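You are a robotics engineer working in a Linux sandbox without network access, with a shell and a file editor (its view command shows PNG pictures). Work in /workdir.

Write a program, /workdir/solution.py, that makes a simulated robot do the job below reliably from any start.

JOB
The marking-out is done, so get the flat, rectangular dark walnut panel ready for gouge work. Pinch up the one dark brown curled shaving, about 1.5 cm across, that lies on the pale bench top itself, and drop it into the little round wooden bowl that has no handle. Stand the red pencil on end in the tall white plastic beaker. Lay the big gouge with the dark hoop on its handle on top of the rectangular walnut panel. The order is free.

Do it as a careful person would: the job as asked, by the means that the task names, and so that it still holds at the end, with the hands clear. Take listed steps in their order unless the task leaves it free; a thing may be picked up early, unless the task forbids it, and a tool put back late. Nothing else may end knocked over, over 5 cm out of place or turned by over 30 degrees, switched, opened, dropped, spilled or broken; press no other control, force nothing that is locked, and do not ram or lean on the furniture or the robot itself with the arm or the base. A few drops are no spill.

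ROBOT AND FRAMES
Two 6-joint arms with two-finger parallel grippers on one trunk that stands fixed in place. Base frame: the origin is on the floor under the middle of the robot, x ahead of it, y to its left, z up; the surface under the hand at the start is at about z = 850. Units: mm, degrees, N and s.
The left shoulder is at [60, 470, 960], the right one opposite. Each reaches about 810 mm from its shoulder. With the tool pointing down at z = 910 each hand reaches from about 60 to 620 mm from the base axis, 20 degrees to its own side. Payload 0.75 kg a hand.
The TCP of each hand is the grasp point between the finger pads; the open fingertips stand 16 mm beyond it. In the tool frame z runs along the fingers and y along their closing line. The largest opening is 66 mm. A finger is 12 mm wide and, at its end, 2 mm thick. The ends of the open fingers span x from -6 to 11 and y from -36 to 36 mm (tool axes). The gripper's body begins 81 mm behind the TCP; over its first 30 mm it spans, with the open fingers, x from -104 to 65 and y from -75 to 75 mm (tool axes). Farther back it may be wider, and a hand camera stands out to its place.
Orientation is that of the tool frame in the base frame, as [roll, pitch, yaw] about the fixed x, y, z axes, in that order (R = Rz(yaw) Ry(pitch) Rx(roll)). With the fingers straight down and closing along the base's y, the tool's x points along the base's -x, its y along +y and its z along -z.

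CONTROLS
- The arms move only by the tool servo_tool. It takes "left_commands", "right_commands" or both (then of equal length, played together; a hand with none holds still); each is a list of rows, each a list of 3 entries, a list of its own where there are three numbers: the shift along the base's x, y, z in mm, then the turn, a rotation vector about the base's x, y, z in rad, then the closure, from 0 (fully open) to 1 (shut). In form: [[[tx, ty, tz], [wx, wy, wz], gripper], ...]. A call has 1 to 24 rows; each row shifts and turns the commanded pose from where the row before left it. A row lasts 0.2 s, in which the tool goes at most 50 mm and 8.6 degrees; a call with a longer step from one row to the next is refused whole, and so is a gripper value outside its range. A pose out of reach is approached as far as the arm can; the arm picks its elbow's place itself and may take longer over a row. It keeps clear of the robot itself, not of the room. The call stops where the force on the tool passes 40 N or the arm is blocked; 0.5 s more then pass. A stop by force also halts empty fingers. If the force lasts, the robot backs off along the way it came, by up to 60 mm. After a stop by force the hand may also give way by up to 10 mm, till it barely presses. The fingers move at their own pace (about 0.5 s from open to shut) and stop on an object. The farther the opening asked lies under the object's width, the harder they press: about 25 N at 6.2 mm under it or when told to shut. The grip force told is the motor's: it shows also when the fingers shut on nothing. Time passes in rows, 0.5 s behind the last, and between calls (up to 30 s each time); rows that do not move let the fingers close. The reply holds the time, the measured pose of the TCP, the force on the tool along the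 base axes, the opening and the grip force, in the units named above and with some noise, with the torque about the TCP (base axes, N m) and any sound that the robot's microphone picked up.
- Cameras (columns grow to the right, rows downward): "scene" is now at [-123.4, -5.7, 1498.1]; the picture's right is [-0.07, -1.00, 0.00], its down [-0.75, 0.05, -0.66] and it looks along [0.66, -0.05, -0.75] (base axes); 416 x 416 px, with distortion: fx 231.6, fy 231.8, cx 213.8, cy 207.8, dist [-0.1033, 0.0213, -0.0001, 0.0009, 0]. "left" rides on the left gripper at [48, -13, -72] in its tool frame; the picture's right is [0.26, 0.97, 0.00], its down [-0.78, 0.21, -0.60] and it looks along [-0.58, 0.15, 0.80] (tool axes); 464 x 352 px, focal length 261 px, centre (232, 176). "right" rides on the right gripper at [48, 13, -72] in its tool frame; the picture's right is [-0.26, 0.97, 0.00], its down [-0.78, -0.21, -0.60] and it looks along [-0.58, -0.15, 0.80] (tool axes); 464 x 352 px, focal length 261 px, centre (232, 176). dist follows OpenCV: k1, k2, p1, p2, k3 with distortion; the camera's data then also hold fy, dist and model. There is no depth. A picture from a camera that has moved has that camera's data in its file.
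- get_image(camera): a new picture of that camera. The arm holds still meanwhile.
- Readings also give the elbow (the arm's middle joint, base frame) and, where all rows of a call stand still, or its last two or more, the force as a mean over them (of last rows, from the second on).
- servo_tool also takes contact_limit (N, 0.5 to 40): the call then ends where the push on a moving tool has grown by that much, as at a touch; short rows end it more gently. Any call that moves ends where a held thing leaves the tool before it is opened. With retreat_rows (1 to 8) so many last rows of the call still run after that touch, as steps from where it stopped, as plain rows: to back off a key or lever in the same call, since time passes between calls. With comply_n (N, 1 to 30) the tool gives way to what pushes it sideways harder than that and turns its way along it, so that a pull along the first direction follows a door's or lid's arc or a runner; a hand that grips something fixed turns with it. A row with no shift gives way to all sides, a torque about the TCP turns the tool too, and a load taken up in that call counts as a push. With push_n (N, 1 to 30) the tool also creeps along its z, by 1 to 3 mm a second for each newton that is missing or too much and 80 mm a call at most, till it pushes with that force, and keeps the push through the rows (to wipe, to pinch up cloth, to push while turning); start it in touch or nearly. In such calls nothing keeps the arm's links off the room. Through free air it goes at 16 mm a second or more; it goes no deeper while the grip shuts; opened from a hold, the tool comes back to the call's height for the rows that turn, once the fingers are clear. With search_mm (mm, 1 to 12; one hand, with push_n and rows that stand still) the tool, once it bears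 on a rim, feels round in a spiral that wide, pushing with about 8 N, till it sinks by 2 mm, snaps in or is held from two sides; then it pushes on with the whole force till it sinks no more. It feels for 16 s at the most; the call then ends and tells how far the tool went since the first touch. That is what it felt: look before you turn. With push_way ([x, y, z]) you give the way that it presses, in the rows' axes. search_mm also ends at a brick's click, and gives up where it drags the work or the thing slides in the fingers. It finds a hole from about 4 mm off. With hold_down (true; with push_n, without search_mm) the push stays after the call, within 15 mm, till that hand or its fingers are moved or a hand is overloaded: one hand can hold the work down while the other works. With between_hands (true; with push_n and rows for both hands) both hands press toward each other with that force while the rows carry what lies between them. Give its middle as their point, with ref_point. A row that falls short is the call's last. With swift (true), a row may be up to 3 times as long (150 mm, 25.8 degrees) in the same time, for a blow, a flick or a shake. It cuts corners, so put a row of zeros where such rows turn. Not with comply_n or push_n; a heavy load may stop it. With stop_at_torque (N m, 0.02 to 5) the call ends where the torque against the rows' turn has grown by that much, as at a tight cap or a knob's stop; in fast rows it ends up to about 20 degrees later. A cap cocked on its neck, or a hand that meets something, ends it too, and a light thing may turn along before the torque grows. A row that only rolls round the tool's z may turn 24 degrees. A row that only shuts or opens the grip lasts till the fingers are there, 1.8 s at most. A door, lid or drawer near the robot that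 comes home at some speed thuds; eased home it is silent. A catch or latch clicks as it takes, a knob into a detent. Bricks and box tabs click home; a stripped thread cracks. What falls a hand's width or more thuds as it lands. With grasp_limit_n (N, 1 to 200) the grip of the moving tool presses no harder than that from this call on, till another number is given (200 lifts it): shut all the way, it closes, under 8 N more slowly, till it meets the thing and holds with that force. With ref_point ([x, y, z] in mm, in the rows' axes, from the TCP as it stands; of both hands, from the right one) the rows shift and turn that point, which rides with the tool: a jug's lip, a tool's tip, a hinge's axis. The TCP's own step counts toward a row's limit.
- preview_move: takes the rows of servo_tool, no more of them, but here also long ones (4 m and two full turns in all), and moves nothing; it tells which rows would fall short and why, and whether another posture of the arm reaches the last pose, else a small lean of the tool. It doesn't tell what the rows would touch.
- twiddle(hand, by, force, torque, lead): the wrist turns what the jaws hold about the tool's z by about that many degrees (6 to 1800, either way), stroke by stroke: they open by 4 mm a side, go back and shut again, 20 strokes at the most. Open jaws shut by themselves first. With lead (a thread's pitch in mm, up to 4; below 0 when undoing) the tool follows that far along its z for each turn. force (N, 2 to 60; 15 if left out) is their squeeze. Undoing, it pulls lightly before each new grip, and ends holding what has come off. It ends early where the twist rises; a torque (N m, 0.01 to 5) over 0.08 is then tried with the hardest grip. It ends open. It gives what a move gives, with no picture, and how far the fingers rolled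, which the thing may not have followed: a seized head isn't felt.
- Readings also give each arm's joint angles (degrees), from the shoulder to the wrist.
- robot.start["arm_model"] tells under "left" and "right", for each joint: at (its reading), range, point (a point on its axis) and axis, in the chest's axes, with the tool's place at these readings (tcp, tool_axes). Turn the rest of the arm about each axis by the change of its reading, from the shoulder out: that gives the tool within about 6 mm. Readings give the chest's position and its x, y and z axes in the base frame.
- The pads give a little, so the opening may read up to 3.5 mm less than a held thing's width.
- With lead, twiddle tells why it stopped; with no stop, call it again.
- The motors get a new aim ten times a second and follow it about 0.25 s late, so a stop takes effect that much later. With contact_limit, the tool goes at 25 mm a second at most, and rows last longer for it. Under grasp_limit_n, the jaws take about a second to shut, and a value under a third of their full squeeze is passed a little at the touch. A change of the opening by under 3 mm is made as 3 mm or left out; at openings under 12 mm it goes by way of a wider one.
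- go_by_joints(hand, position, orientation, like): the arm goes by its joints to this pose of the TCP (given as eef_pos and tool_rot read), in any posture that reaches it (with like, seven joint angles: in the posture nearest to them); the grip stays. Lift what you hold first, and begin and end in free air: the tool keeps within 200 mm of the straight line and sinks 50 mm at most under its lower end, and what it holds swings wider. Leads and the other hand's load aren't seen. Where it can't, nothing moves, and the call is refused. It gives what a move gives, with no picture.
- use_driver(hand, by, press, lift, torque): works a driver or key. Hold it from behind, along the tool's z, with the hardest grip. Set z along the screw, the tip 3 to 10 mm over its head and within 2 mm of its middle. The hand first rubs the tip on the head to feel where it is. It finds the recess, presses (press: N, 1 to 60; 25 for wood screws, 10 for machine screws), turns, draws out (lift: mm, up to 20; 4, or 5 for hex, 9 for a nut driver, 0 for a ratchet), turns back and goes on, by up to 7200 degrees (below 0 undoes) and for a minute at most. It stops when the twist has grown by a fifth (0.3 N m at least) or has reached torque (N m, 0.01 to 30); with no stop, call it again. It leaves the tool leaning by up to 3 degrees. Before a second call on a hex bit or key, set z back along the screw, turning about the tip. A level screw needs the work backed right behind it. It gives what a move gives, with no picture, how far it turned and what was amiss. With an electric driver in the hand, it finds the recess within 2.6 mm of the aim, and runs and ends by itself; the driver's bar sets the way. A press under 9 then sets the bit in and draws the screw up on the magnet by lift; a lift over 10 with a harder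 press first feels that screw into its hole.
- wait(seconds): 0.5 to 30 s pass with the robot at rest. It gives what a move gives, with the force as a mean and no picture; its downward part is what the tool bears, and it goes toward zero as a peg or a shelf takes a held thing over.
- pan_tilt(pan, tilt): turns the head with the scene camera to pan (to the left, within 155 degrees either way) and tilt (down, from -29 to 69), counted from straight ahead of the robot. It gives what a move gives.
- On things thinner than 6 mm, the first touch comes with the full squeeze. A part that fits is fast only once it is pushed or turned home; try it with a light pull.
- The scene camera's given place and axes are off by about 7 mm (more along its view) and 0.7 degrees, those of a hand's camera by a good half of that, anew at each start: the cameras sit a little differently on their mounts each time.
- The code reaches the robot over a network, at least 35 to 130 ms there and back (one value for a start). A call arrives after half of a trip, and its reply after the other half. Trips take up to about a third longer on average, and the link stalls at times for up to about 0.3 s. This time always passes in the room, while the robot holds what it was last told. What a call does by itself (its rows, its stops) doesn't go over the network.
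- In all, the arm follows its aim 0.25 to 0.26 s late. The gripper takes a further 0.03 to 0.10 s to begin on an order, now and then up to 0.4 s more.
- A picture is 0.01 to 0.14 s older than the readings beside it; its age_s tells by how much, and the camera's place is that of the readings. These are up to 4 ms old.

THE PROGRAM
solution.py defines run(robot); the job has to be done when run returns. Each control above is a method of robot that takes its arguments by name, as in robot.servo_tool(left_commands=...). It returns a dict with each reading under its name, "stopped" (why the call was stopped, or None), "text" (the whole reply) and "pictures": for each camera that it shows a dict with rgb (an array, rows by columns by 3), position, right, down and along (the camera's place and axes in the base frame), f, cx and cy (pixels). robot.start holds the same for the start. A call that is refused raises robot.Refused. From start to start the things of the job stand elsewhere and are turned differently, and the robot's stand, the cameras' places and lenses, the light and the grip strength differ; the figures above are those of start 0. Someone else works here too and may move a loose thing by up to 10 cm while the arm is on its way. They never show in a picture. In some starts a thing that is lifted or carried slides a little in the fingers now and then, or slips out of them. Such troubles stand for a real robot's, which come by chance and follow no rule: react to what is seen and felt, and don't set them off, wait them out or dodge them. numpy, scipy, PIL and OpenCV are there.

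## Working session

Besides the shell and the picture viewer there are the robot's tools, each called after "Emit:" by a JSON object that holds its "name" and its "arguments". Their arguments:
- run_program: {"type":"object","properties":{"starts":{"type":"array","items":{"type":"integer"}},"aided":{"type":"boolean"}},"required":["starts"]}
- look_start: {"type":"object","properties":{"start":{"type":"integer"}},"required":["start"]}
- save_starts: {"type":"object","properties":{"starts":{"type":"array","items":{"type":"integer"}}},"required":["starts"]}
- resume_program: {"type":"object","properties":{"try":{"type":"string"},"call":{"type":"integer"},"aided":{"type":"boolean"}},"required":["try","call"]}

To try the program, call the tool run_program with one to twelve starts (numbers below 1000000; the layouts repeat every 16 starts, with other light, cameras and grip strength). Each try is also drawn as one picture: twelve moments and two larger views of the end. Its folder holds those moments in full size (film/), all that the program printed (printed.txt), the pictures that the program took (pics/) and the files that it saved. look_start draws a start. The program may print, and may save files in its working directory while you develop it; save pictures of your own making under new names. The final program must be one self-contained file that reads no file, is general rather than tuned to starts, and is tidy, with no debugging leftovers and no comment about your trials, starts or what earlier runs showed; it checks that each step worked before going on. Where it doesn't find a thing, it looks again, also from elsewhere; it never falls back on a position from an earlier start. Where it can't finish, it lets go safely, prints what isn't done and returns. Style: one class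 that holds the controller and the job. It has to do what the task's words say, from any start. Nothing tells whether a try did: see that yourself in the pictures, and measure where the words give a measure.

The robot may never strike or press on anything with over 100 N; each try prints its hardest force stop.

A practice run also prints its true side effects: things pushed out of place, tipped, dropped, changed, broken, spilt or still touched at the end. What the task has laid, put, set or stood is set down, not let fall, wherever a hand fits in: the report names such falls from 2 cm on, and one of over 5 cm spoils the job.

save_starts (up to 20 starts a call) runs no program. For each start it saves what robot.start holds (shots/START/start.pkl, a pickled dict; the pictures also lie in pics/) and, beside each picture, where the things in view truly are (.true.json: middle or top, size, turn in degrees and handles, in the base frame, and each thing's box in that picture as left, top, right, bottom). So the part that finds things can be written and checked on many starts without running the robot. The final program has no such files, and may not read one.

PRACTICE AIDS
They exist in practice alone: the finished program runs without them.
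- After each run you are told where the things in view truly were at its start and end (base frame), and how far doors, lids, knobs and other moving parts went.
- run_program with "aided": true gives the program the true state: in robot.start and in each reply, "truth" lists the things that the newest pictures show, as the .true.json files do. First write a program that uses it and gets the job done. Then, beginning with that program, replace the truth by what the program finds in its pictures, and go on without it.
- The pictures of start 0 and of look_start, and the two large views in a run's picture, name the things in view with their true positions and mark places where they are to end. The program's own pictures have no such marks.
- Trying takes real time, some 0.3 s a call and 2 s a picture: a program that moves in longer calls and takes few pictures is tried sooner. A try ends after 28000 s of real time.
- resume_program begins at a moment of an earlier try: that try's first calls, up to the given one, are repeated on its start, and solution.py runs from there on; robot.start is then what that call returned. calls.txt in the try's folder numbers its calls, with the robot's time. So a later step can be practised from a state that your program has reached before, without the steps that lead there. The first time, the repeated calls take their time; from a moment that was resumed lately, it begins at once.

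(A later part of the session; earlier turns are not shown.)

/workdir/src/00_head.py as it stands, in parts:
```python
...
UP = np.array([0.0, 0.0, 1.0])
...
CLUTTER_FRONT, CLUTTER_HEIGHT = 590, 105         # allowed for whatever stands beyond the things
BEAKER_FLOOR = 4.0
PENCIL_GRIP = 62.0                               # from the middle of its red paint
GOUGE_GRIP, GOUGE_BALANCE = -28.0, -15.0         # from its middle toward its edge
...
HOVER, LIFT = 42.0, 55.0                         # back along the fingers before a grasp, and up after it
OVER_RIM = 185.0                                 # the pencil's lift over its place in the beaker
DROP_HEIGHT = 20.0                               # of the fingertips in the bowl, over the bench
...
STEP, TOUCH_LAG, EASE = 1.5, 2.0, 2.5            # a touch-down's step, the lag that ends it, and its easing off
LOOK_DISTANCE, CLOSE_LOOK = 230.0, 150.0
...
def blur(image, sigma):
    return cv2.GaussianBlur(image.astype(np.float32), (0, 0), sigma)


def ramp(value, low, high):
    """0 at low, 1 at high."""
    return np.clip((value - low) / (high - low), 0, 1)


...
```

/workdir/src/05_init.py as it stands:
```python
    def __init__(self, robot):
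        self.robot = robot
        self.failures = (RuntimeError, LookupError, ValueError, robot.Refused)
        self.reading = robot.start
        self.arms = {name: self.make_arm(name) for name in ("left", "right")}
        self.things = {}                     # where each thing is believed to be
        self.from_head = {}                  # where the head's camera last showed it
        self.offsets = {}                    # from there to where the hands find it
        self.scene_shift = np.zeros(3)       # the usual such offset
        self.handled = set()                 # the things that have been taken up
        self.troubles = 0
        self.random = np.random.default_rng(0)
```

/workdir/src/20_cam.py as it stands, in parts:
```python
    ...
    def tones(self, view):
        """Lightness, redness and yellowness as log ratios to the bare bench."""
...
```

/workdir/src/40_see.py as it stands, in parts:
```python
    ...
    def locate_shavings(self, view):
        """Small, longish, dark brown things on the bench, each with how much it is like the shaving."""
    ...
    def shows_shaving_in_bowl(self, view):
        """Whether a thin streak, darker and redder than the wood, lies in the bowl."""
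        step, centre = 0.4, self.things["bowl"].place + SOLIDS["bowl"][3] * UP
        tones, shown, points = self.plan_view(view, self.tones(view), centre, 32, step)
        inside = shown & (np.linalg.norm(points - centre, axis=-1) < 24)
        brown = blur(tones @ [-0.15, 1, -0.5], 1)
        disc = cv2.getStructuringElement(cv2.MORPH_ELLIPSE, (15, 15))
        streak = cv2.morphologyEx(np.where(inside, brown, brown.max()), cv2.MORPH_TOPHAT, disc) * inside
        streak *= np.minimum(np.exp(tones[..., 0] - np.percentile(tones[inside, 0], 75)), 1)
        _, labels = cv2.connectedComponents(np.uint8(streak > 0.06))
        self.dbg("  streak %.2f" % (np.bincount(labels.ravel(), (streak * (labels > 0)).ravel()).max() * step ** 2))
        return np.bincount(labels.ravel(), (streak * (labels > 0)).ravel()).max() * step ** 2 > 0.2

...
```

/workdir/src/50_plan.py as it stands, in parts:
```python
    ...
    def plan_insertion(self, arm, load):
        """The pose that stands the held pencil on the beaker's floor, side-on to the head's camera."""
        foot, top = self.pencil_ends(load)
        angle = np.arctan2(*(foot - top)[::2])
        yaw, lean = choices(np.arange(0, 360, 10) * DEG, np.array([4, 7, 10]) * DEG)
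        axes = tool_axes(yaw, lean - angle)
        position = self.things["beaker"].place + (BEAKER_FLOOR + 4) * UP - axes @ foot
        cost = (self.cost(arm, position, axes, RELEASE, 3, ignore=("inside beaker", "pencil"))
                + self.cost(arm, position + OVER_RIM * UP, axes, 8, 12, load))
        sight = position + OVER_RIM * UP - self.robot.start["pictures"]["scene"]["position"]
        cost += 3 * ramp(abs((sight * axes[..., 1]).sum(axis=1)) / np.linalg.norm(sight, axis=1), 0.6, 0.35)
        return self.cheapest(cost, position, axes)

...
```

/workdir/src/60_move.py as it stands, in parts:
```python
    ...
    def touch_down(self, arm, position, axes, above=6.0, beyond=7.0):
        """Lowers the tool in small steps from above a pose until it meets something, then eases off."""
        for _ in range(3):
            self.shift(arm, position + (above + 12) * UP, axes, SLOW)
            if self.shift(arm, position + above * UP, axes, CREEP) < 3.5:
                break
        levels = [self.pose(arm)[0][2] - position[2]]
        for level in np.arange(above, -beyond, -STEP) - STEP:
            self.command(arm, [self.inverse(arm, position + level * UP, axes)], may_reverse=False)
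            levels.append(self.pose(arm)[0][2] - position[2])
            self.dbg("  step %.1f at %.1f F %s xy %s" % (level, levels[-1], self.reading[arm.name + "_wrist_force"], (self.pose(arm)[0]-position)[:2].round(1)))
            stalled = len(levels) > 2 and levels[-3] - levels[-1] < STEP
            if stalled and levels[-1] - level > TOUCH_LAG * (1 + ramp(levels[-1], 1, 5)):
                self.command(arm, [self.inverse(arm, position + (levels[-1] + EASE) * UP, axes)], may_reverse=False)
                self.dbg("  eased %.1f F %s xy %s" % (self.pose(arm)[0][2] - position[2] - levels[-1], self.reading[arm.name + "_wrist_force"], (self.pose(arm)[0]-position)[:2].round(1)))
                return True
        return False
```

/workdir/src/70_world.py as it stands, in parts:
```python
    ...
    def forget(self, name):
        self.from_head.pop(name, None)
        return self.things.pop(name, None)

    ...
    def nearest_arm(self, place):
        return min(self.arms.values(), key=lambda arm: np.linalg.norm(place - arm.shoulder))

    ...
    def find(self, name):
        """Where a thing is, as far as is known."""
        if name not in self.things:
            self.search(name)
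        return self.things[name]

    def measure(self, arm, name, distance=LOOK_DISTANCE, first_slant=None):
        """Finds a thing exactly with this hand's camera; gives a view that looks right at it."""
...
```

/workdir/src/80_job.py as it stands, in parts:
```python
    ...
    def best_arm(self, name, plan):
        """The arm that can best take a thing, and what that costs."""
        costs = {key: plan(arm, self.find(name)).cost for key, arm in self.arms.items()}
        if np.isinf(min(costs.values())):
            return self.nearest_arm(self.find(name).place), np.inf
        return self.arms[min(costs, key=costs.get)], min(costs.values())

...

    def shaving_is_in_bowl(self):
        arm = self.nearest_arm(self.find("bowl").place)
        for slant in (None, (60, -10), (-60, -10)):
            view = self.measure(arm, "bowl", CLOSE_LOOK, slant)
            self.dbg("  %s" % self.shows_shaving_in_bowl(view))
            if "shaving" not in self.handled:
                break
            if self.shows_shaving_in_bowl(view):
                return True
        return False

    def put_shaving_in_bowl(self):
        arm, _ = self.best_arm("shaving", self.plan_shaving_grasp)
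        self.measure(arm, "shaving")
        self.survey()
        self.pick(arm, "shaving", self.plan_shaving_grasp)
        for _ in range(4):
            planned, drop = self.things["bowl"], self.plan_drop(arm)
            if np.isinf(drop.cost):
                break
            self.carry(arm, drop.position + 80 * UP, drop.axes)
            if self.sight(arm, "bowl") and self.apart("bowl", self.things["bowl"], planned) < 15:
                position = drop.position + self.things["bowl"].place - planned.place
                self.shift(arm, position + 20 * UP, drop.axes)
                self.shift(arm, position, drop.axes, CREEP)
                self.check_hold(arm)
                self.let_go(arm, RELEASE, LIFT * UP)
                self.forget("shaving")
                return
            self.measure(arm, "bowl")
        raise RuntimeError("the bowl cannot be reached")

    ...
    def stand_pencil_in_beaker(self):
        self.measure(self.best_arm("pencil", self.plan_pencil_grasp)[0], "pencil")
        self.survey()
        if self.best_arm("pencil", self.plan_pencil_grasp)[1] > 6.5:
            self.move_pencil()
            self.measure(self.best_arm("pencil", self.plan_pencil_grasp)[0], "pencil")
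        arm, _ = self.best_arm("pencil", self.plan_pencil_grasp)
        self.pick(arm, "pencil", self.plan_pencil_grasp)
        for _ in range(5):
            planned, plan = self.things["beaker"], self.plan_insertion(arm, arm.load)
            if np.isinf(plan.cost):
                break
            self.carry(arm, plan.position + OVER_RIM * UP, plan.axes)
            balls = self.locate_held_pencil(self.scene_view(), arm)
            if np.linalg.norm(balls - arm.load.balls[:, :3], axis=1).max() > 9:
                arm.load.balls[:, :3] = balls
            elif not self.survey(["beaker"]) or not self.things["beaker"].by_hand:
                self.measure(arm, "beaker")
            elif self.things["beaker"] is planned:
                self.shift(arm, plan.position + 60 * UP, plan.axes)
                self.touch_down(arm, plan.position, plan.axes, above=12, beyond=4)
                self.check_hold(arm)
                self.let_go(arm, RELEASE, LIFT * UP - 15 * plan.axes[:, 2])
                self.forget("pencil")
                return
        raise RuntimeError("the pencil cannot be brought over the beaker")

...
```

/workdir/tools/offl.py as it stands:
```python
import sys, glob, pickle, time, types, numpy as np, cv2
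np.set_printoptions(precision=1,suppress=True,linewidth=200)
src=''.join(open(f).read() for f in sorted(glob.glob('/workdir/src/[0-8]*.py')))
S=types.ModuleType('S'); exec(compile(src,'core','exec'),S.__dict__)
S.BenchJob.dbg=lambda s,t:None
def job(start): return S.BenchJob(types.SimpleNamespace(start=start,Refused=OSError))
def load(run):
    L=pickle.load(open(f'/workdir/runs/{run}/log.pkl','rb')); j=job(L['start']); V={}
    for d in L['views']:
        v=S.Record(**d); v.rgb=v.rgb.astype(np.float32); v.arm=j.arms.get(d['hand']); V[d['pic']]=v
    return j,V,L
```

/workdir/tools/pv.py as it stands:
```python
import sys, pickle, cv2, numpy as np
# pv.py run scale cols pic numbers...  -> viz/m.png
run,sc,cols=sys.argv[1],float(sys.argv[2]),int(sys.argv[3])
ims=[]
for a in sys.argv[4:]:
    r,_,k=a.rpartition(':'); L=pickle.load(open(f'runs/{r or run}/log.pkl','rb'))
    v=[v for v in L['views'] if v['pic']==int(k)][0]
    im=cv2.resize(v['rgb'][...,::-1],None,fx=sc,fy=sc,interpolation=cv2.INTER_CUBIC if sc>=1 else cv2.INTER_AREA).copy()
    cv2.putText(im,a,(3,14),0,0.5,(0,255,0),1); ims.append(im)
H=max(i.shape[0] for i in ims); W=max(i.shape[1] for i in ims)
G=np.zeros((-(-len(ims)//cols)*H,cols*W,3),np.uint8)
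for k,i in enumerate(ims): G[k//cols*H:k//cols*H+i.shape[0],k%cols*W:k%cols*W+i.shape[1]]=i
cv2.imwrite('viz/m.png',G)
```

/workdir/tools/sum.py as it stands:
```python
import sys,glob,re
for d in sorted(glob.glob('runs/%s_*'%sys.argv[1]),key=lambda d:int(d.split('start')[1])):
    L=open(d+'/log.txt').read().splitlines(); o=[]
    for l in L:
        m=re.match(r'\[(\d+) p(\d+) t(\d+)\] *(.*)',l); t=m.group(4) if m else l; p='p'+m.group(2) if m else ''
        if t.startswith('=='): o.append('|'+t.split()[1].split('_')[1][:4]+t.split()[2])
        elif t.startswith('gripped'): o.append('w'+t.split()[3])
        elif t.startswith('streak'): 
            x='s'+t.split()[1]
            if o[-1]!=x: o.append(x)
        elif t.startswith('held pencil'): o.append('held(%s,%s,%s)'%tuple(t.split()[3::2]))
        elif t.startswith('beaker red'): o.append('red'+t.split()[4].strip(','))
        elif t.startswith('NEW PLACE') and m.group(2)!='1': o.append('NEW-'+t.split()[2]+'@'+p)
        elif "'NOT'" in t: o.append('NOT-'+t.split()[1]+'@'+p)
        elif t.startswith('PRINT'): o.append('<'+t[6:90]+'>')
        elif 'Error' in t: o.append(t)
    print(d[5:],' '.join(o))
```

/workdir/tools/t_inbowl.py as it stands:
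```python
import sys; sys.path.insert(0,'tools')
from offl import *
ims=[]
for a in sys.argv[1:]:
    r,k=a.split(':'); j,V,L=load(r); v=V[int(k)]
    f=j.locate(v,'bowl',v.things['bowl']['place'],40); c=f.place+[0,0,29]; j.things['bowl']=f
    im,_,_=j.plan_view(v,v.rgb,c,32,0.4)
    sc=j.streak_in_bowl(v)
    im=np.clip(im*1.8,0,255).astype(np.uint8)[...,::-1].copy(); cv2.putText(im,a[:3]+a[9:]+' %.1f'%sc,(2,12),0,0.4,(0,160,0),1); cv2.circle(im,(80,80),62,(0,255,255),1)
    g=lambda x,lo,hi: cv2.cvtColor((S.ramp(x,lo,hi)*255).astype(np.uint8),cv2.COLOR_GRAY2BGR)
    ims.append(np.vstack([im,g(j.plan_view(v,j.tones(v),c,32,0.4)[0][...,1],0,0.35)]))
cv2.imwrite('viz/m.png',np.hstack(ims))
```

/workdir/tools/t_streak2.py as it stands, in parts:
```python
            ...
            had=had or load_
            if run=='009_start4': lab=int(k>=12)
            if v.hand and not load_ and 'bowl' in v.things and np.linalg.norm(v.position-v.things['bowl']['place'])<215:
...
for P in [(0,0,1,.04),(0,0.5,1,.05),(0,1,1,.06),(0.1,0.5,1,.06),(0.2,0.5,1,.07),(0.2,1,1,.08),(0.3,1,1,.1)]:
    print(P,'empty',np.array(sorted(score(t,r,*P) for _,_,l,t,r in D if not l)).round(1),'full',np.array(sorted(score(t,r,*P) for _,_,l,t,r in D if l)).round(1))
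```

Emit:
{"name": "run_program", "arguments": {"starts": [9,11,12], "aided": true}}

```text
start 9: the program ran to its end; ended at 1817 s after 767 calls; force stops 0; side effects: none; picture: runs/016_start9/film.png
truly, at the start (base frame, mm): small wooden bowl middle [512.0, 346.0, 864.0], turned 52.0 degrees; pencil middle [278.0, -82.0, 854.0], turned -113.0 degrees; white plastic beaker middle [434.0, -345.0, 933.0], turned -113.0 degrees; hooped carving gouge middle [532.0, -95.0, 863.0], turned -89.0 degrees; walnut panel middle [420.0, 2.0, 861.0], turned 91.0 degrees; one-hand bar clamp middle [631.0, -315.0, 789.0], turned 10.0 degrees
truly, at the end (base frame, mm): small wooden bowl middle [512.0, 346.0, 864.0], turned 52.0 degrees; white plastic beaker middle [434.0, -345.0, 933.0], turned -113.0 degrees; hooped carving gouge middle [419.0, 3.0, 885.0], turned -89.0 degrees; walnut panel middle [420.0, 2.0, 861.0], turned 91.0 degrees
truly, parts that move: clamp release lever turns from 0 (shut) to 18 (open) degrees: -0 at the start, -0 to -0 on the way, -0 at the end; vice handle turns from 0 (shut) to 6300 (open) degrees: 3734 at the start, 3734 to 3734 on the way, 3734 at the end; sliding clamp jaw slides from -88 (shut) to 85 (open) mm: -0.5 at the start, -0.5 to -0.5 on the way, -0.5 at the end; vice jaw slides from 0 (shut) to 70 (open) mm: 41.5 at the start, 41.5 to 41.5 on the way, 41.5 at the end; clamp trigger turns from 0 (shut) to 18 (open) degrees: -0 at the start, -0 to -0 on the way, -0 at the end
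A step failed: the right hand cannot take the shaving
A step failed: the right hand cannot take the shaving
A step failed: the right hand cannot take the shaving
A step failed: the right hand cannot take the shaving
A step failed: the right hand cannot take the shaving
A step failed: the shaving is never where it was seen
A step failed: the shaving is never where it was seen
A step failed: the shaving is not to be found
Not done: the shaving is not in the bowl
calls 767 pics 243 time 1816.7 cpu 366

start 11: the program ran to its end; ended at 525 s after 249 calls; force stops 0; side effects: none; picture: runs/016_start11/film.png
truly, at the start (base frame, mm): small wooden bowl middle [563.0, 345.0, 864.0], turned 2.0 degrees; pencil middle [329.0, 7.0, 854.0], turned 101.0 degrees; white plastic beaker middle [347.0, -194.0, 933.0], turned 149.0 degrees; hooped carving gouge middle [605.0, 112.0, 863.0], turned 104.0 degrees; walnut panel middle [448.0, 85.0, 861.0], turned -82.0 degrees
truly, at the end (base frame, mm): small wooden bowl middle [563.0, 345.0, 864.0], turned 2.0 degrees; white plastic beaker middle [347.0, -194.0, 933.0], turned 149.0 degrees; hooped carving gouge middle [448.0, 88.0, 885.0], turned 90.0 degrees; walnut panel middle [448.0, 85.0, 861.0], turned -82.0 degrees
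truly, parts that move: vice handle turns from 0 (shut) to 6300 (open) degrees: 3734 at the start, 3734 to 3734 on the way, 3734 at the end; vice jaw slides from 0 (shut) to 70 (open) mm: 41.5 at the start, 41.5 to 41.5 on the way, 41.5 at the end; sliding clamp jaw slides from -88 (shut) to 85 (open) mm: -0.5 at the start, -0.5 to -0.5 on the way, -0.5 at the end; clamp release lever turns from 0 (shut) to 18 (open) degrees: -0 at the start, -0 to -0 on the way, -0 at the end; clamp trigger turns from 0 (shut) to 18 (open) degrees: -0 at the start, -0 to -0 on the way, -0 at the end
A step failed: the pencil is not in the fingers
All done.
calls 249 pics 46 time 525.1 cpu 58

start 12: the program ran to its end; ended at 360 s after 189 calls; force stops 0; side effects: none; picture: runs/016_start12/film.png
truly, at the start (base frame, mm): small wooden bowl middle [523.0, 384.0, 864.0], turned 154.0 degrees; pencil middle [289.0, -22.0, 854.0], turned -135.0 degrees; white plastic beaker middle [279.0, -212.0, 933.0], turned 146.0 degrees; hooped carving gouge middle [561.0, 50.0, 863.0], turned -99.0 degrees; walnut panel middle [343.0, 145.0, 861.0], turned -174.0 degrees
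truly, at the end (base frame, mm): small wooden bowl middle [523.0, 384.0, 864.0], turned 154.0 degrees; pencil middle [298.0, -207.0, 938.0], turned 23.0 degrees; white plastic beaker middle [279.0, -212.0, 933.0], turned 146.0 degrees; hooped carving gouge middle [346.0, 147.0, 886.0], turned -172.0 degrees; walnut panel middle [343.0, 145.0, 861.0], turned -174.0 degrees
truly, parts that move: sliding clamp jaw slides from -88 (shut) to 85 (open) mm: -0.5 at the start, -0.5 to -0.5 on the way, -0.5 at the end; vice handle turns from 0 (shut) to 6300 (open) degrees: 3734 at the start, 3734 to 3734 on the way, 3734 at the end; vice jaw slides from 0 (shut) to 70 (open) mm: 41.5 at the start, 41.5 to 41.5 on the way, 41.5 at the end; clamp release lever turns from 0 (shut) to 18 (open) degrees: -0 at the start, -0 to -0 on the way, -0 at the end; clamp trigger turns from 0 (shut) to 18 (open) degrees: -0 at the start, -0 to -0 on the way, -0 at the end
All done.
calls 189 pics 35 time 359.6 cpu 43
```

```bash
cd /workdir; python tools/sum.py 016; grep -h -B1 "eased\|gripped" runs/016_start*/log.txt | grep -v "^--" | cut -c1-120
```

```text
016_start9 |shav0 s0.00 w3.4 |shav1 s0.00 <A step failed: the right hand cannot take the shaving> |shav2 s0.00 <A step failed: the right hand cannot take the shaving> |shav3 s0.00 <A step failed: the right hand cannot take the shaving> |shav4 s0.00 <A step failed: the right hand cannot take the shaving> |shav5 s0.00 <A step failed: the right hand cannot take the shaving> |shav6 s0.00 |penc0 red0 w6.1 w6.2 held(1.00,0.5,-4) |penc1 red236 |goug0 w27.8 |goug1 |shav0 s0.00 <A step failed: the shaving is never where it was seen> |shav1 s0.00 <A step failed: the shaving is never where it was seen> |shav2 s0.00 <A step failed: the shaving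 is not to be found> |penc0 red228 |goug0 <Not done: the shaving is not in the bowl> <calls 767 pics 243 time 1816.7 cpu 366>
016_start11 |shav0 s0.00 w3.4 |shav1 s1.19 |penc0 red0 w6.3 w0.0 <A step failed: the pencil is not in the fingers> NEW-pencil@p27 |penc1 red0 w6.7 held(0.98,2.0,10) |penc2 red175 |goug0 w28.1 |goug1 |shav0 s1.29 |penc0 red168 |goug0 <All done.> <calls 249 pics 46 time 525.1 cpu 58>
016_start12 |shav0 s0.00 w3.4 |shav1 s3.63 |penc0 red0 w6.1 w6.2 held(0.95,-1.0,-4) |penc1 red141 |goug0 w28.1 |goug1 <All done.> <calls 189 pics 35 time 359.6 cpu 43>
[31 p10 t59]   step -3.0 at 0.1 F [3.3, -1.7, 10.0] xy [ 0.3 -1.1]
[32 p10 t60]   eased -0.0 F [1.5, -0.3, 1.8] xy [ 0.1 -1.1]
[33 p10 t62]   gripped shaving width 3.4 force 13.0 off [-0.8 -1.   0.2] F [7.6, -3.2, 6.3]
[80 p22 t177]   step -3.0 at -0.2 F [4.0, -6.3, 11.9] xy [1.5 1.5]
[81 p22 t178]   eased -0.0 F [3.2, -7.0, 5.9] xy [1.5 1.6]
[82 p22 t179]   gripped pencil width 6.3 force 21.0 off [ 0.7  1.4 -0.2] F [-1.0, -1.1, 4.4]
[95 p22 t198]   step -3.5 at 0.2 F [2.3, -2.1, 14.7] xy [ 0.7 -1.5]
[96 p22 t199]   eased -0.1 F [4.5, -3.8, 3.3] xy [ 0.7 -1.5]
[123 p26 t262]   step 3.0 at 7.1 F [2.0, 2.8, 5.7] xy [0.9 2.9]
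[124 p26 t263]   eased -0.7 F [0.1, 1.6, -0.1] xy [0.6 2.3]
[125 p26 t264]   gripped pencil width 0.0 force 17.1 off [0.5 2.2 7.1] F [0.4, 0.0, 0.7]
[154 p31 t329]   step -4.5 at -1.3 F [-5.5, -8.8, 9.4] xy [ 0.5 -1.3]
[155 p31 t330]   eased -0.0 F [-8.1, -12.8, 2.5] xy [ 0.4 -1.3]
[156 p31 t331]   gripped pencil width 6.7 force 20.8 off [ 1.  -1.4 -1.4] F [-5.7, -8.6, 3.5]
[207 p38 t438]   step 0.0 at 4.8 F [18.3, -9.6, -0.6] xy [-0.  -1.2]
[208 p38 t439]   eased -0.9 F [15.9, -8.8, -5.1] xy [-1.4 -0.5]
[209 p38 t440]   gripped gouge width 28.1 force 20.6 off [-1.4 -0.5  4.1] F [10.3, -5.1, 0.7]
[222 p39 t457]   step -2.0 at 0.1 F [3.7, -1.2, 6.0] xy [ 0.9 -0.8]
[223 p39 t458]   eased -0.1 F [1.2, -2.4, 1.4] xy [ 0.9 -0.8]
[32 p10 t62]   step -3.0 at -0.3 F [1.8, -0.2, 14.8] xy [0.5 0.7]
[33 p10 t63]   eased 0.1 F [-1.3, -0.2, 5.9] xy [0.5 0.8]
[34 p10 t66]   gripped shaving width 3.4 force 15.8 off [-0.9  0.6 -0.1] F [-3.2, 1.1, 3.6]
[76 p22 t156]   step -3.0 at 0.7 F [4.0, 11.8, 15.0] xy [-0.7  1.4]
[77 p22 t156]   eased 0.1 F [4.0, 9.9, 6.2] xy [-0.7  1.2]
[78 p22 t158]   gripped pencil width 6.1 force 29.8 off [-1.9 -1.1  0.6] F [-4.2, -8.7, 1.2]
[91 p22 t177]   step -3.5 at -0.3 F [6.7, 10.5, 14.1] xy [-1.1 -0.3]
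[92 p22 t178]   eased 0.1 F [-3.0, -5.3, 4.5] xy [-1.2 -0.5]
[110 p24 t214]   step -1.5 at 2.5 F [-1.2, -5.8, 10.1] xy [ 1.4 -0. ]
[111 p24 t215]   eased 0.1 F [1.2, -5.5, 1.8] xy [ 1.5 -0.4]
[112 p24 t216]   gripped pencil width 6.2 force 29.9 off [ 0.7 -0.3  2.9] F [0.5, 1.6, 4.0]
[131 p26 t253]   step 0.0 at 4.9 F [1.4, 4.3, 11.1] xy [ 2.  -0.3]
[132 p26 t254]   eased 0.3 F [0.6, -1.4, -0.1] xy [ 1.4 -0.7]
[160 p31 t317]   step -1.5 at 0.6 F [8.6, -3.0, 13.5] xy [-0.  -0.8]
[161 p31 t318]   eased 0.1 F [-6.6, 4.9, 3.6] xy [-0.2 -0.7]
[162 p31 t319]   gripped gouge width 28.1 force 30.2 off [-0.4 -0.9  0.8] F [-5.2, 4.5, 2.5]
[177 p32 t341]   step -3.5 at 0.4 F [0.5, 2.1, 9.7] xy [1.2 0.2]
[178 p32 t342]   eased 0.1 F [-3.4, 2.7, 1.1] xy [1.2 0.1]
[35 p12 t67]   step -3.0 at -0.2 F [4.9, -1.7, 18.5] xy [ 0.2 -1.9]
[36 p12 t68]   eased 0.2 F [0.5, -1.1, 7.1] xy [-0.1 -1.8]
[37 p12 t70]   gripped shaving width 3.4 force 17.2 off [-1.  -1.2 -0.1] F [3.7, -2.1, 8.9]
[248 p84 t577]   step -1.5 at 0.9 F [1.6, 2.4, 13.1] xy [-0.9  0.3]
[249 p84 t578]   eased 0.1 F [-2.3, -2.4, 4.4] xy [-0.9  0.2]
[250 p84 t579]   gripped pencil width 6.1 force 32.1 off [-1.3  0.4  0.9] F [-1.9, -1.9, 2.7]
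[263 p84 t596]   step -3.5 at -0.1 F [0.6, -0.5, 11.9] xy [0.7 0.2]
[264 p84 t597]   eased 0.0 F [-0.5, 0.0, 2.6] xy [0.7 0.2]
[281 p86 t629]   step -1.5 at 1.9 F [-0.7, -7.1, 16.3] xy [0.3 0.1]
[282 p86 t630]   eased -0.1 F [-0.3, -1.1, 4.5] xy [ 0.2 -0.1]
[283 p86 t631]   gripped pencil width 6.2 force 31.7 off [ 1.  -0.6  1.9] F [-1.4, -1.2, 2.5]
[302 p88 t667]   step 0.0 at 3.5 F [3.6, -0.9, 10.4] xy [0.1 2.3]
[303 p88 t668]   eased 0.0 F [-6.0, 2.3, -0.2] xy [-0.3  2.5]
[326 p93 t717]   step -3.0 at -0.6 F [-3.7, -4.2, 9.6] xy [-1.  -0.6]
[327 p93 t718]   eased 0.0 F [-6.4, -6.4, 5.7] xy [-1.  -0.6]
[328 p93 t719]   gripped gouge width 27.8 force 31.6 off [-1.2 -0.3 -0.5] F [-14.7, -11.8, 1.0]
[342 p94 t736]   step -3.5 at 1.1 F [4.5, 5.0, 5.8] xy [0.7 0. ]
[343 p94 t736]   eased 0.0 F [-3.2, -3.9, -2.3] xy [ 0.7 -0.1]
```

```bash
cd /workdir; sed -n '/gripped shaving/,/not take/p' runs/016_start9/log.txt | grep -v "  head\|False" | cut -c1-130 | head -30; echo; grep -B8 "^\[124 " runs/016_start11/log.txt | cut -c1-110;  grep -B8 "^\[208 " runs/016_start11/log.txt | cut -c1-110; python tools/pv.py 016_start9 0.6 4 12 13 14 15
```

```text
[37 p12 t70]   gripped shaving width 3.4 force 17.2 off [-1.  -1.2 -0.1] F [3.7, -2.1, 8.9]
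[38 p12 t73]   shift miss [-0.9  0.1 -3.1]
[41 p13 t80]   hand bowl (fit=(0.71), place=([499., 343., 850.]), yaw=(0.0), seen=(0.92))
[41 p13 t80]       vs truth bowl [-13.  -3.] -52.0 z [850.0, 879.0]
[42 p13 t82]   shift miss [-1.1 -0.8  1.3]
[43 p13 t85]   shift miss [-0.2  1.2 -0.4]
[45 p13 t89]   shift miss [0.3 1.1 6.5]
[46 p13 t90] == put_shaving_in_bowl 1
[48 p14 t92]   hand bowl (fit=(0.74), place=([500., 342., 850.]), yaw=(0.0), seen=(1.0))
[48 p14 t92]       vs truth bowl [-12.  -4.] -52.0 z [850.0, 879.0]
[48 p14 t92]   streak 0.00
[48 p14 t92]   streak 0.00
[50 p15 t97]   hand bowl (fit=(0.75), place=([499., 342., 850.]), yaw=(0.0), seen=(1.0))
[50 p15 t97]       vs truth bowl [-13.  -4.] -52.0 z [850.0, 879.0]
[50 p15 t97]   streak 0.00
[50 p15 t97]   streak 0.00
[53 p16 t106]   hand bowl (fit=(0.64), place=([501., 344., 850.]), yaw=(0.0), seen=(1.0))
[53 p16 t106]       vs truth bowl [-11.  -2.] -52.0 z [850.0, 879.0]
[53 p16 t106]   streak 0.00
[53 p16 t106]   streak 0.00
[79 p28 t167]   cal right target [ 360. -476.  850.] ties 6 errors [ 0.   0.  -0.1  0.4  0.   2.3  2.9  3.   1.6]
[131 p48 t284]   hand shaving (place=([ 492.3, -207.6,  850. ]), yaw=(1.12), fit=(0.63))
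[131 p48 t284]       vs truth shaving [ -24.7 -541.6] 0.5 z [855.0, 860.0]
[135 p49 t293]   hand shaving (place=([ 492.6, -192.5,  850. ]), yaw=(-2.35), fit=(0.18))
[135 p49 t293]       vs truth shaving [ -24.4 -526.5] -19.0 z [855.0, 860.0]
PRINT A step failed: the right hand cannot take the shaving

[116 p26 t251]   shift miss [1.3 0.8 0.1]
[117 p26 t254]   shift miss [-1.1 -3.7 -5. ]
[118 p26 t255]   shift miss [0.4 1.  2.5]
[119 p26 t257]   shift miss [1.  3.7 6. ]
[120 p26 t259]   shift miss [0.2 2.9 1.5]
[121 p26 t261]   shift miss [-0.7 -2.  -2. ]
[122 p26 t262]   step 4.5 at 8.3 F [2.2, 5.0, 5.8] xy [1.3 3.5]
[123 p26 t262]   step 3.0 at 7.1 F [2.0, 2.8, 5.7] xy [0.9 2.9]
[124 p26 t263]   eased -0.7 F [0.1, 1.6, -0.1] xy [0.6 2.3]
[200 p38 t430]   shift miss [-0.2 -1.4  1.7]
[201 p38 t432]   shift miss [-3.5  1.3 -3.9]
[202 p38 t433]   shift miss [1.3 0.4 9.1]
[203 p38 t435]   shift miss [ 2.  -0.3  2.1]
[204 p38 t436]   step 4.5 at 4.5 F [1.5, -0.4, -4.5] xy [-1.6 -0.7]
[205 p38 t437]   step 3.0 at 5.2 F [19.2, -10.2, -1.6] xy [-0.7 -1. ]
[206 p38 t437]   step 1.5 at 5.0 F [19.1, -10.1, -0.8] xy [-0.2 -1. ]
[207 p38 t438]   step 0.0 at 4.8 F [18.3, -9.6, -0.6] xy [-0.  -1.2]
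[208 p38 t439]   eased -0.9 F [15.9, -8.8, -5.1] xy [-1.4 -0.5]
```

View /workdir/viz/m.png

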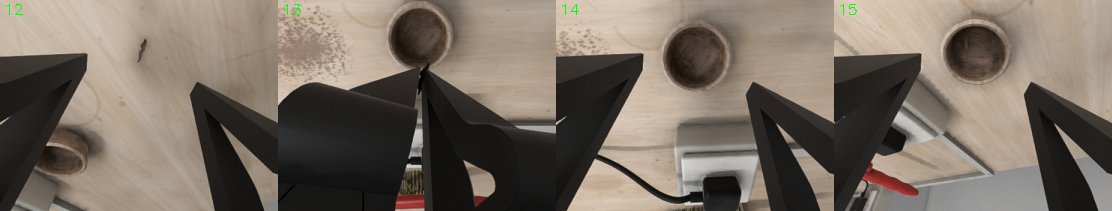

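```bash
cd /workdir; sed -i 's/sc=j.streak_in_bowl(v)/sc=j.shows_shaving_in_bowl(v)/; s/,0,0.35)/,-0.05,0.25)/' tools/t_inbowl.py; python tools/t_inbowl.py 016_start9:6 016_start9:14 016_start9:15 016_start9:16 015_start9:21 015_start9:22
```

```text
(no output)
```

View /workdir/viz/m.png

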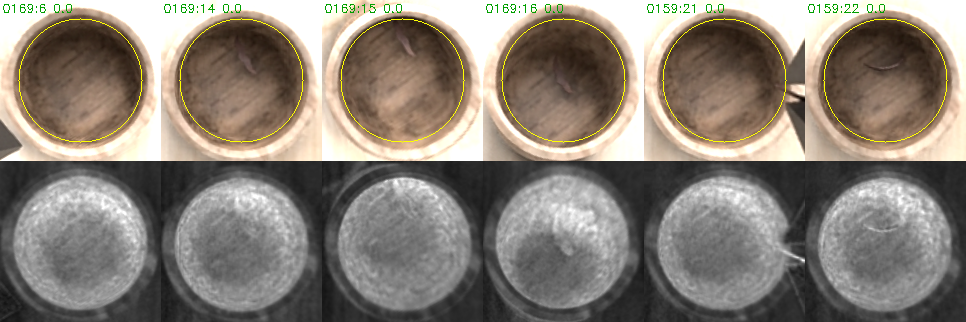

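```bash
cd /workdir; sed -i "s/^for P in .*/for P in [(0.15,0.5,1,.06),(0,0.5,1.5,.035),(0,1,1.5,.04),(0,1,1.5,.05),(0,1.5,1.5,.05),(0.05,1,1.5,.045)]:/; s/np.array(sorted(score(t,r,\*P) for _,_,l,t,r in D if not l)).round(1)/(100*np.array(sorted(score(t,r,*P) for _,_,l,t,r in D if not l))[-6:]).astype(int)/; s/np.array(sorted(score(t,r,\*P) for _,_,l,t,r in D if l)).round(1)/(100*np.percentile([score(t,r,*P) for _,_,l,t,r in D if l],[0,10,20,30,40,50,75])).astype(int)/; s/lab=int(k>=12)/lab=int(k>=12)\n            if run=='015_start6': lab=int(k>=111)/" tools/t_streak2.py; python tools/t_streak2.py 1; cat tools/lags.py | head -20; python tools/lags.py 016_start11 110 124
```

```text
(0.15, 0.5, 1, 0.06) empty [0 0 0 0 0 3] full [ 0  0  0  0  0  0 96]
(0, 0.5, 1.5, 0.035) empty [0 0 0 0 0 0] full [  1  33  48  60  69  84 103]
(0, 1, 1.5, 0.04) empty [ 0  0  0  0  0 10] full [ 28  84 112 133 182 225 265]
(0, 1, 1.5, 0.05) empty [0 0 0 0 0 0] full [  8  37  62  92 135 186 232]
(0, 1.5, 1.5, 0.05) empty [ 0  0  0  0  7 17] full [ 12  68  94 142 235 276 377]
(0.05, 1, 1.5, 0.045) empty [0 0 0 0 0 2] full [  6  96 115 133 151 162 197]
import sys; sys.path.insert(0,'tools')
from offl import *
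from scipy.spatial.transform import Rotation as Rot
def lagdata(run):
    L=pickle.load(open(f'runs/{run}/log.pkl','rb')); j=job(L['start']); out=[]
    cmd={h:(j.parking_place(a),S.FINGERS_DOWN) for h,a in j.arms.items()}; prev={}
    for n,k,kw,r in L['calls']:
        j.reading=r
        if k=='servo_tool':
            h='left' if 'left_commands' in kw else 'right'; a=j.arms[h]; p,R=cmd[h]; qs=[j.inverse(a,p,R)]
            for t,w,g in kw[h+'_commands']: p=p+t; R=Rot.from_rotvec(w).as_matrix()@R; qs.append(j.inverse(a,p,R))
            q=j.inverse(a,*j.read_pose(h))
            if r['stopped']: cmd[h]=j.read_pose(h)
            else: cmd[h]=(p,R); out.append((n,h,np.degrees(q),np.degrees(qs[-1]-q),np.degrees(q-prev[h]),np.degrees(qs[-1]-qs[0]),len(qs)-1))
        prev={h:j.inverse(a,*j.read_pose(h)) for h,a in j.arms.items()}
    return out
if __name__=='__main__':
    np.set_printoptions(precision=2,formatter={'float':lambda x:'%6.2f'%x})
    D=lagdata(sys.argv[1])
    for n,h,q,lag,mv,dc,nr in D:
111 r  6 lag [  0.27  -0.77  -0.03  -0.32  -0.45] moved [  4.52   1.54 -23.51 -15.98  20.08] dcmd [  3.90 -23.82]
113 r  8 lag [ -0.02  -2.84   0.28   0.01  -0.69] moved [ -6.73 -10.65  39.41  18.62 -26.33] dcmd [-12.71  39.72]
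115 r  2 lag [  0.03  -2.60  -0.08   0.12  -0.14] moved [ -0.05  -0.24   0.36  -0.11  -0.56] dcmd [  0.00   0.00]
116 r  7 lag [  0.11  -0.39  -0.82   0.08   0.35] moved [  0.33   5.56  -5.83   0.80   0.90] dcmd [  7.77  -6.58]
117 r  9 lag [ -0.06  -0.38  -0.17  -0.21  -0.61] moved [ -0.12   1.37  -0.80   1.29  -0.87] dcmd [  1.39  -0.15]
118 r  3 lag [  0.02  -3.06  -0.05  -0.67  -0.11] moved [ -0.13  -0.75  -0.12  -1.11   2.07] dcmd [ -3.44   0.00]
119 r  7 lag [  0.16  -0.55   0.58   0.58  -0.79] moved [  0.12   0.94   1.25   0.02  -1.80] dcmd [  3.45   1.88]
120 r  5 lag [  0.13  -2.80  -0.58   0.11  -0.12] moved [ -0.01  -1.44  -0.60  -0.91   1.34] dcmd [ -3.69  -1.76]
121 r  8 lag [  0.11  -0.70   0.05   0.67  -1.06] moved [ -0.02   1.42  -0.51   1.62  -1.25] dcmd [  3.52   0.12]
122 r  1 lag [  0.09  -0.77   0.64   0.33  -0.79] moved [  0.01   0.05   0.12   0.54  -0.73] dcmd [ -0.03   0.70]
123 r  1 lag [  0.08  -0.61   0.40   0.28  -0.72] moved [  0.01  -0.03   0.31   0.17  -0.26] dcmd [  0.13   0.07]
124 r  1 lag [  0.07  -1.19   0.02  -0.09  -0.03] moved [  0.01   0.01   0.05  -0.15   0.13] dcmd [ -0.57  -0.33]
```

```bash
cd /workdir; python - <<'E'
p='src/40_see.py'; s=open(p).read()
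s=s.replace("Whether a thin streak, darker and redder than the wood, lies in the bowl.","Whether a thin streak that is redder and less yellow than the wood lies in the bowl.")
s=s.replace("axis=-1) < 24)","axis=-1) < 23)").replace("brown = blur(tones @ [-0.15, 1, -0.5], 1)","hue = blur(tones[..., 1] - tones[..., 2], 1.5)")
s=s.replace("np.where(inside, brown, brown.max())","np.where(inside, hue, hue.max())").replace("streak > 0.06","streak > 0.045")
open(p,'w').write(s)

p='src/60_move.py'; s=open(p).read()
s=s.replace('''            stalled = len(levels) > 2 and levels[-3] - levels[-1] < STEP
            if stalled and levels[-1] - level > TOUCH_LAG * (1 + ramp(levels[-1], 1, 5)):
''','''            stalled = len(levels) > 2 and levels[-3] - levels[-1] < STEP and levels[-2] - levels[-1] < STEP / 3
            if stalled and levels[-1] - level > TOUCH_LAG * (1 + 3 * ramp(levels[-1], 1.5, 5.5)):
''')
open(p,'w').write(s)
p='src/50_plan.py'; s=open(p).read()
s=s.replace("(BEAKER_FLOOR + 4) * UP","PENCIL_FOOT * UP")
open(p,'w').write(s)
p='src/00_head.py'; s=open(p).read()
s=s.replace("BEAKER_FLOOR = 4.0\n","PENCIL_FOOT = 11.0                               # over the bench, when it stands in the beaker\n")
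s=s.replace("OVER_RIM = 185.0 ","OVER_RIM = 183.0 ")
open(p,'w').write(s)

p='src/80_job.py'; s=open(p).read()
a=s.index('    def shaving_is_in_bowl'); b=s.index('    def put_shaving_in_bowl')
s=s[:a]+'''    def shaving_is_in_bowl(self):
        """It is if it shows there, or if it was let go there and has not come to lie beside the bowl."""
        arm = self.nearest_arm(self.find("bowl").place)
        for slant in (None, (60, -10), (-60, -10)):
            view = self.measure(arm, "bowl", CLOSE_LOOK, slant)
            if "shaving" not in self.handled:
                return False
            if self.shows_shaving_in_bowl(view):
                return True
            for stray in self.locate_shavings(view):
                if stray.fit > 0.6:
                    self.things["shaving"] = Record(place=stray.place, yaw=stray.yaw, by_hand=True)
                    return False
        return self.dropped_in_bowl

'''+s[b:]
s=s.replace('''        arm, _ = self.best_arm("shaving", self.plan_shaving_grasp)
''','''        self.dropped_in_bowl = False
        arm, _ = self.best_arm("shaving", self.plan_shaving_grasp)
''')
s=s.replace('''                self.forget("shaving")
''','''                self.forget("shaving")
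                self.dropped_in_bowl = True
''')
s=s.replace("self.touch_down(arm, plan.position, plan.axes, above=12, beyond=4)","self.touch_down(arm, plan.position, plan.axes, above=10, beyond=7)")
open(p,'w').write(s)
p='src/05_init.py'; s=open(p).read()
s=s.replace('''        self.troubles = 0
''','''        self.dropped_in_bowl = False
        self.troubles = 0
''')
open(p,'w').write(s)
E
sed -i "s/elif t.startswith('gripped'): o.append('w'+t.split()\[3\])/elif t.startswith('gripped'): o.append('w'+t.split()[3]+'z'+t.split('off')[1].split(']')[0].split()[-1])/" tools/sum.py
tools/build.sh
```

```text
1368 solution.py
```

Emit:
{"name": "run_program", "arguments": {"starts": [10,13,14,15,20,23], "aided": true}}

```text
start 10: the program ran to its end; ended at 305 s after 157 calls; force stops 0; side effects: none; picture: runs/017_start10/film.png
truly, at the start (base frame, mm): small wooden bowl middle [467.0, 310.0, 864.0], turned 92.0 degrees; pencil middle [428.0, -53.0, 854.0], turned 26.0 degrees; white plastic beaker middle [392.0, -292.0, 933.0], turned -88.0 degrees; hooped carving gouge middle [543.0, -66.0, 863.0], turned 89.0 degrees; walnut panel middle [337.0, 112.0, 861.0], turned -85.0 degrees; drill plug middle [650.0, 370.0, 905.0], turned 0.0 degrees; one-hand bar clamp middle [631.0, -315.0, 789.0], turned 10.0 degrees
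truly, at the end (base frame, mm): small wooden bowl middle [467.0, 310.0, 864.0], turned 92.0 degrees; white plastic beaker middle [392.0, -292.0, 933.0], turned -88.0 degrees; hooped carving gouge middle [339.0, 127.0, 886.0], turned 95.0 degrees; walnut panel middle [337.0, 112.0, 861.0], turned -85.0 degrees
truly, parts that move: sliding clamp jaw slides from -88 (shut) to 85 (open) mm: -0.5 at the start, -0.5 to -0.5 on the way, -0.5 at the end; vice handle turns from 0 (shut) to 6300 (open) degrees: 3734 at the start, 3734 to 3734 on the way, 3734 at the end; vice jaw slides from 0 (shut) to 70 (open) mm: 41.5 at the start, 41.5 to 41.5 on the way, 41.5 at the end; clamp release lever turns from 0 (shut) to 18 (open) degrees: -0 at the start, -0 to -0 on the way, -0 at the end; clamp trigger turns from 0 (shut) to 18 (open) degrees: -0 at the start, -0 to -0 on the way, -0 at the end
All done.
calls 157 pics 33 time 304.9 cpu 37

start 13: the program ran to its end; ended at 284 s after 152 calls; force stops 0; side effects: none; picture: runs/017_start13/film.png
truly, at the start (base frame, mm): small wooden bowl middle [501.0, 411.0, 864.0], turned 71.0 degrees; pencil middle [394.0, -63.0, 854.0], turned 179.0 degrees; white plastic beaker middle [395.0, -155.0, 933.0], turned 104.0 degrees; hooped carving gouge middle [543.0, 129.0, 863.0], turned -83.0 degrees; walnut panel middle [346.0, 200.0, 861.0], turned -168.0 degrees
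truly, at the end (base frame, mm): small wooden bowl middle [501.0, 411.0, 864.0], turned 71.0 degrees; white plastic beaker middle [395.0, -155.0, 933.0], turned 104.0 degrees; hooped carving gouge middle [343.0, 200.0, 886.0], turned -167.0 degrees; walnut panel middle [346.0, 200.0, 861.0], turned -168.0 degrees
truly, parts that move: vice handle turns from 0 (shut) to 6300 (open) degrees: 3734 at the start, 3734 to 3734 on the way, 3734 at the end; vice jaw slides from 0 (shut) to 70 (open) mm: 41.5 at the start, 41.5 to 41.5 on the way, 41.5 at the end; clamp release lever turns from 0 (shut) to 18 (open) degrees: -0 at the start, -0 to -0 on the way, -0 at the end; sliding clamp jaw slides from -88 (shut) to 85 (open) mm: -0.5 at the start, -0.5 to -0.5 on the way, -0.5 at the end; clamp trigger turns from 0 (shut) to 18 (open) degrees: -0 at the start, -0 to -0 on the way, -0 at the end
All done.
calls 152 pics 33 time 284.4 cpu 35

start 14: the program ran to its end; ended at 562 s after 273 calls; force stops 0; side effects: none; picture: runs/017_start14/film.png
truly, at the start (base frame, mm): small wooden bowl middle [486.0, 190.0, 864.0], turned 27.0 degrees; pencil middle [315.0, -198.0, 854.0], turned -85.0 degrees; white plastic beaker middle [404.0, -268.0, 933.0], turned 20.0 degrees; hooped carving gouge middle [549.0, -89.0, 863.0], turned -105.0 degrees; walnut panel middle [417.0, -1.0, 861.0], turned -88.0 degrees; drill plug middle [650.0, 370.0, 905.0], turned 0.0 degrees; one-hand bar clamp middle [631.0, -315.0, 789.0], turned 10.0 degrees
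truly, at the end (base frame, mm): small wooden bowl middle [486.0, 190.0, 864.0], turned 27.0 degrees; white plastic beaker middle [404.0, -268.0, 933.0], turned 20.0 degrees; hooped carving gouge middle [416.0, -4.0, 886.0], turned -86.0 degrees; walnut panel middle [417.0, -1.0, 861.0], turned -88.0 degrees
truly, parts that move: sliding clamp jaw slides from -88 (shut) to 85 (open) mm: -0.5 at the start, -0.5 to -0.5 on the way, -0.5 at the end; vice handle turns from 0 (shut) to 6300 (open) degrees: 3734 at the start, 3734 to 3734 on the way, 3734 at the end; vice jaw slides from 0 (shut) to 70 (open) mm: 41.5 at the start, 41.5 to 41.5 on the way, 41.5 at the end; clamp release lever turns from 0 (shut) to 18 (open) degrees: -0 at the start, -0 to -0 on the way, -0 at the end; clamp trigger turns from 0 (shut) to 18 (open) degrees: -0 at the start, -0 to -0 on the way, -0 at the end
A step failed: the right arm was stopped: stopped in row 9 (right hand): the held thing left the tool; the commanded pose is now the measured one
A step failed: the right arm was stopped: stopped in row 12 (right hand): the held thing left the tool; the commanded pose is now the measured one
A step failed: the right arm was stopped: stopped in row 11 (right hand): the held thing left the tool; the commanded pose is now the measured one
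All done.
calls 273 pics 53 time 561.4 cpu 71

start 15: the program ran to its end; ended at 516 s after 254 calls; force stops 0; side effects: none; picture: runs/017_start15/film.png
truly, at the start (base frame, mm): small wooden bowl middle [470.0, 285.0, 864.0], turned -97.0 degrees; pencil middle [283.0, -223.0, 854.0], turned -137.0 degrees; white plastic beaker middle [434.0, -177.0, 933.0], turned 19.0 degrees; hooped carving gouge middle [546.0, 13.0, 863.0], turned 113.0 degrees; walnut panel middle [319.0, 39.0, 861.0], turned -70.0 degrees; one-hand bar clamp middle [631.0, -315.0, 789.0], turned 10.0 degrees
truly, at the end (base frame, mm): small wooden bowl middle [470.0, 285.0, 864.0], turned -97.0 degrees; white plastic beaker middle [434.0, -177.0, 933.0], turned 19.0 degrees; hooped carving gouge middle [313.0, 44.0, 886.0], turned 142.0 degrees; walnut panel middle [319.0, 39.0, 861.0], turned -70.0 degrees
truly, parts that move: clamp release lever turns from 0 (shut) to 18 (open) degrees: -0 at the start, -0 to -0 on the way, -0 at the end; sliding clamp jaw slides from -88 (shut) to 85 (open) mm: -0.5 at the start, -0.5 to -0.5 on the way, -0.5 at the end; vice handle turns from 0 (shut) to 6300 (open) degrees: 3734 at the start, 3734 to 3734 on the way, 3734 at the end; vice jaw slides from 0 (shut) to 70 (open) mm: 41.5 at the start, 41.5 to 41.5 on the way, 41.5 at the end; clamp trigger turns from 0 (shut) to 18 (open) degrees: -0 at the start, -0 to -0 on the way, -0 at the end
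A step failed: the pencil cannot be brought over the beaker
All done.
calls 254 pics 47 time 516.1 cpu 57

start 20: the program ran to its end; ended at 454 s after 228 calls; force stops 0; side effects: none; picture: runs/017_start20/film.png
truly, at the start (base frame, mm): small wooden bowl middle [548.0, 317.0, 864.0], turned 45.0 degrees; pencil middle [347.0, -69.0, 854.0], turned 3.0 degrees; white plastic beaker middle [495.0, -273.0, 933.0], turned 151.0 degrees; hooped carving gouge middle [553.0, 107.0, 863.0], turned 86.0 degrees; walnut panel middle [367.0, 134.0, 861.0], turned -1.0 degrees
truly, at the end (base frame, mm): small wooden bowl middle [548.0, 317.0, 864.0], turned 45.0 degrees; white plastic beaker middle [495.0, -273.0, 933.0], turned 152.0 degrees; hooped carving gouge middle [369.0, 135.0, 885.0], turned 0.0 degrees; walnut panel middle [367.0, 134.0, 861.0], turned -1.0 degrees
truly, parts that move: sliding clamp jaw slides from -88 (shut) to 85 (open) mm: -0.5 at the start, -0.5 to -0.5 on the way, -0.5 at the end; clamp release lever turns from 0 (shut) to 18 (open) degrees: -0 at the start, -0 to -0 on the way, -0 at the end; vice handle turns from 0 (shut) to 6300 (open) degrees: 3734 at the start, 3734 to 3734 on the way, 3734 at the end; vice jaw slides from 0 (shut) to 70 (open) mm: 41.5 at the start, 41.5 to 41.5 on the way, 41.5 at the end; clamp trigger turns from 0 (shut) to 18 (open) degrees: -0 at the start, -0 to -0 on the way, -0 at the end
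A step failed: the left arm was stopped: stopped in row 5 (left hand): the held thing left the tool; the commanded pose is now the measured one
A step failed: the pencil is not in the fingers
Backing off failed: the left arm was stopped: stopped in row 1 (right hand): the held thing left the tool; the commanded pose is now the measured one
All done.
calls 228 pics 45 time 454.3 cpu 55

start 23: the program ran to its end; ended at 300 s after 152 calls; force stops 0; side effects: none; picture: runs/017_start23/film.png
truly, at the start (base frame, mm): small wooden bowl middle [588.0, 324.0, 864.0], turned -31.0 degrees; pencil middle [331.0, 138.0, 854.0], turned -98.0 degrees; white plastic beaker middle [394.0, -136.0, 933.0], turned 20.0 degrees; hooped carving gouge middle [589.0, 133.0, 863.0], turned 75.0 degrees; walnut panel middle [431.0, 105.0, 861.0], turned 88.0 degrees
truly, at the end (base frame, mm): small wooden bowl middle [588.0, 324.0, 864.0], turned -31.0 degrees; white plastic beaker middle [394.0, -136.0, 933.0], turned 20.0 degrees; hooped carving gouge middle [435.0, 103.0, 886.0], turned 79.0 degrees; walnut panel middle [431.0, 105.0, 861.0], turned 88.0 degrees
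truly, parts that move: vice handle turns from 0 (shut) to 6300 (open) degrees: 3734 at the start, 3734 to 3734 on the way, 3734 at the end; vice jaw slides from 0 (shut) to 70 (open) mm: 41.5 at the start, 41.5 to 41.5 on the way, 41.5 at the end; clamp release lever turns from 0 (shut) to 18 (open) degrees: -0 at the start, -0 to -0 on the way, -0 at the end; sliding clamp jaw slides from -88 (shut) to 85 (open) mm: -0.5 at the start, -0.5 to -0.5 on the way, -0.5 at the end; clamp trigger turns from 0 (shut) to 18 (open) degrees: -0 at the start, -0 to -0 on the way, -0 at the end
All done.
calls 152 pics 32 time 299.5 cpu 34
```

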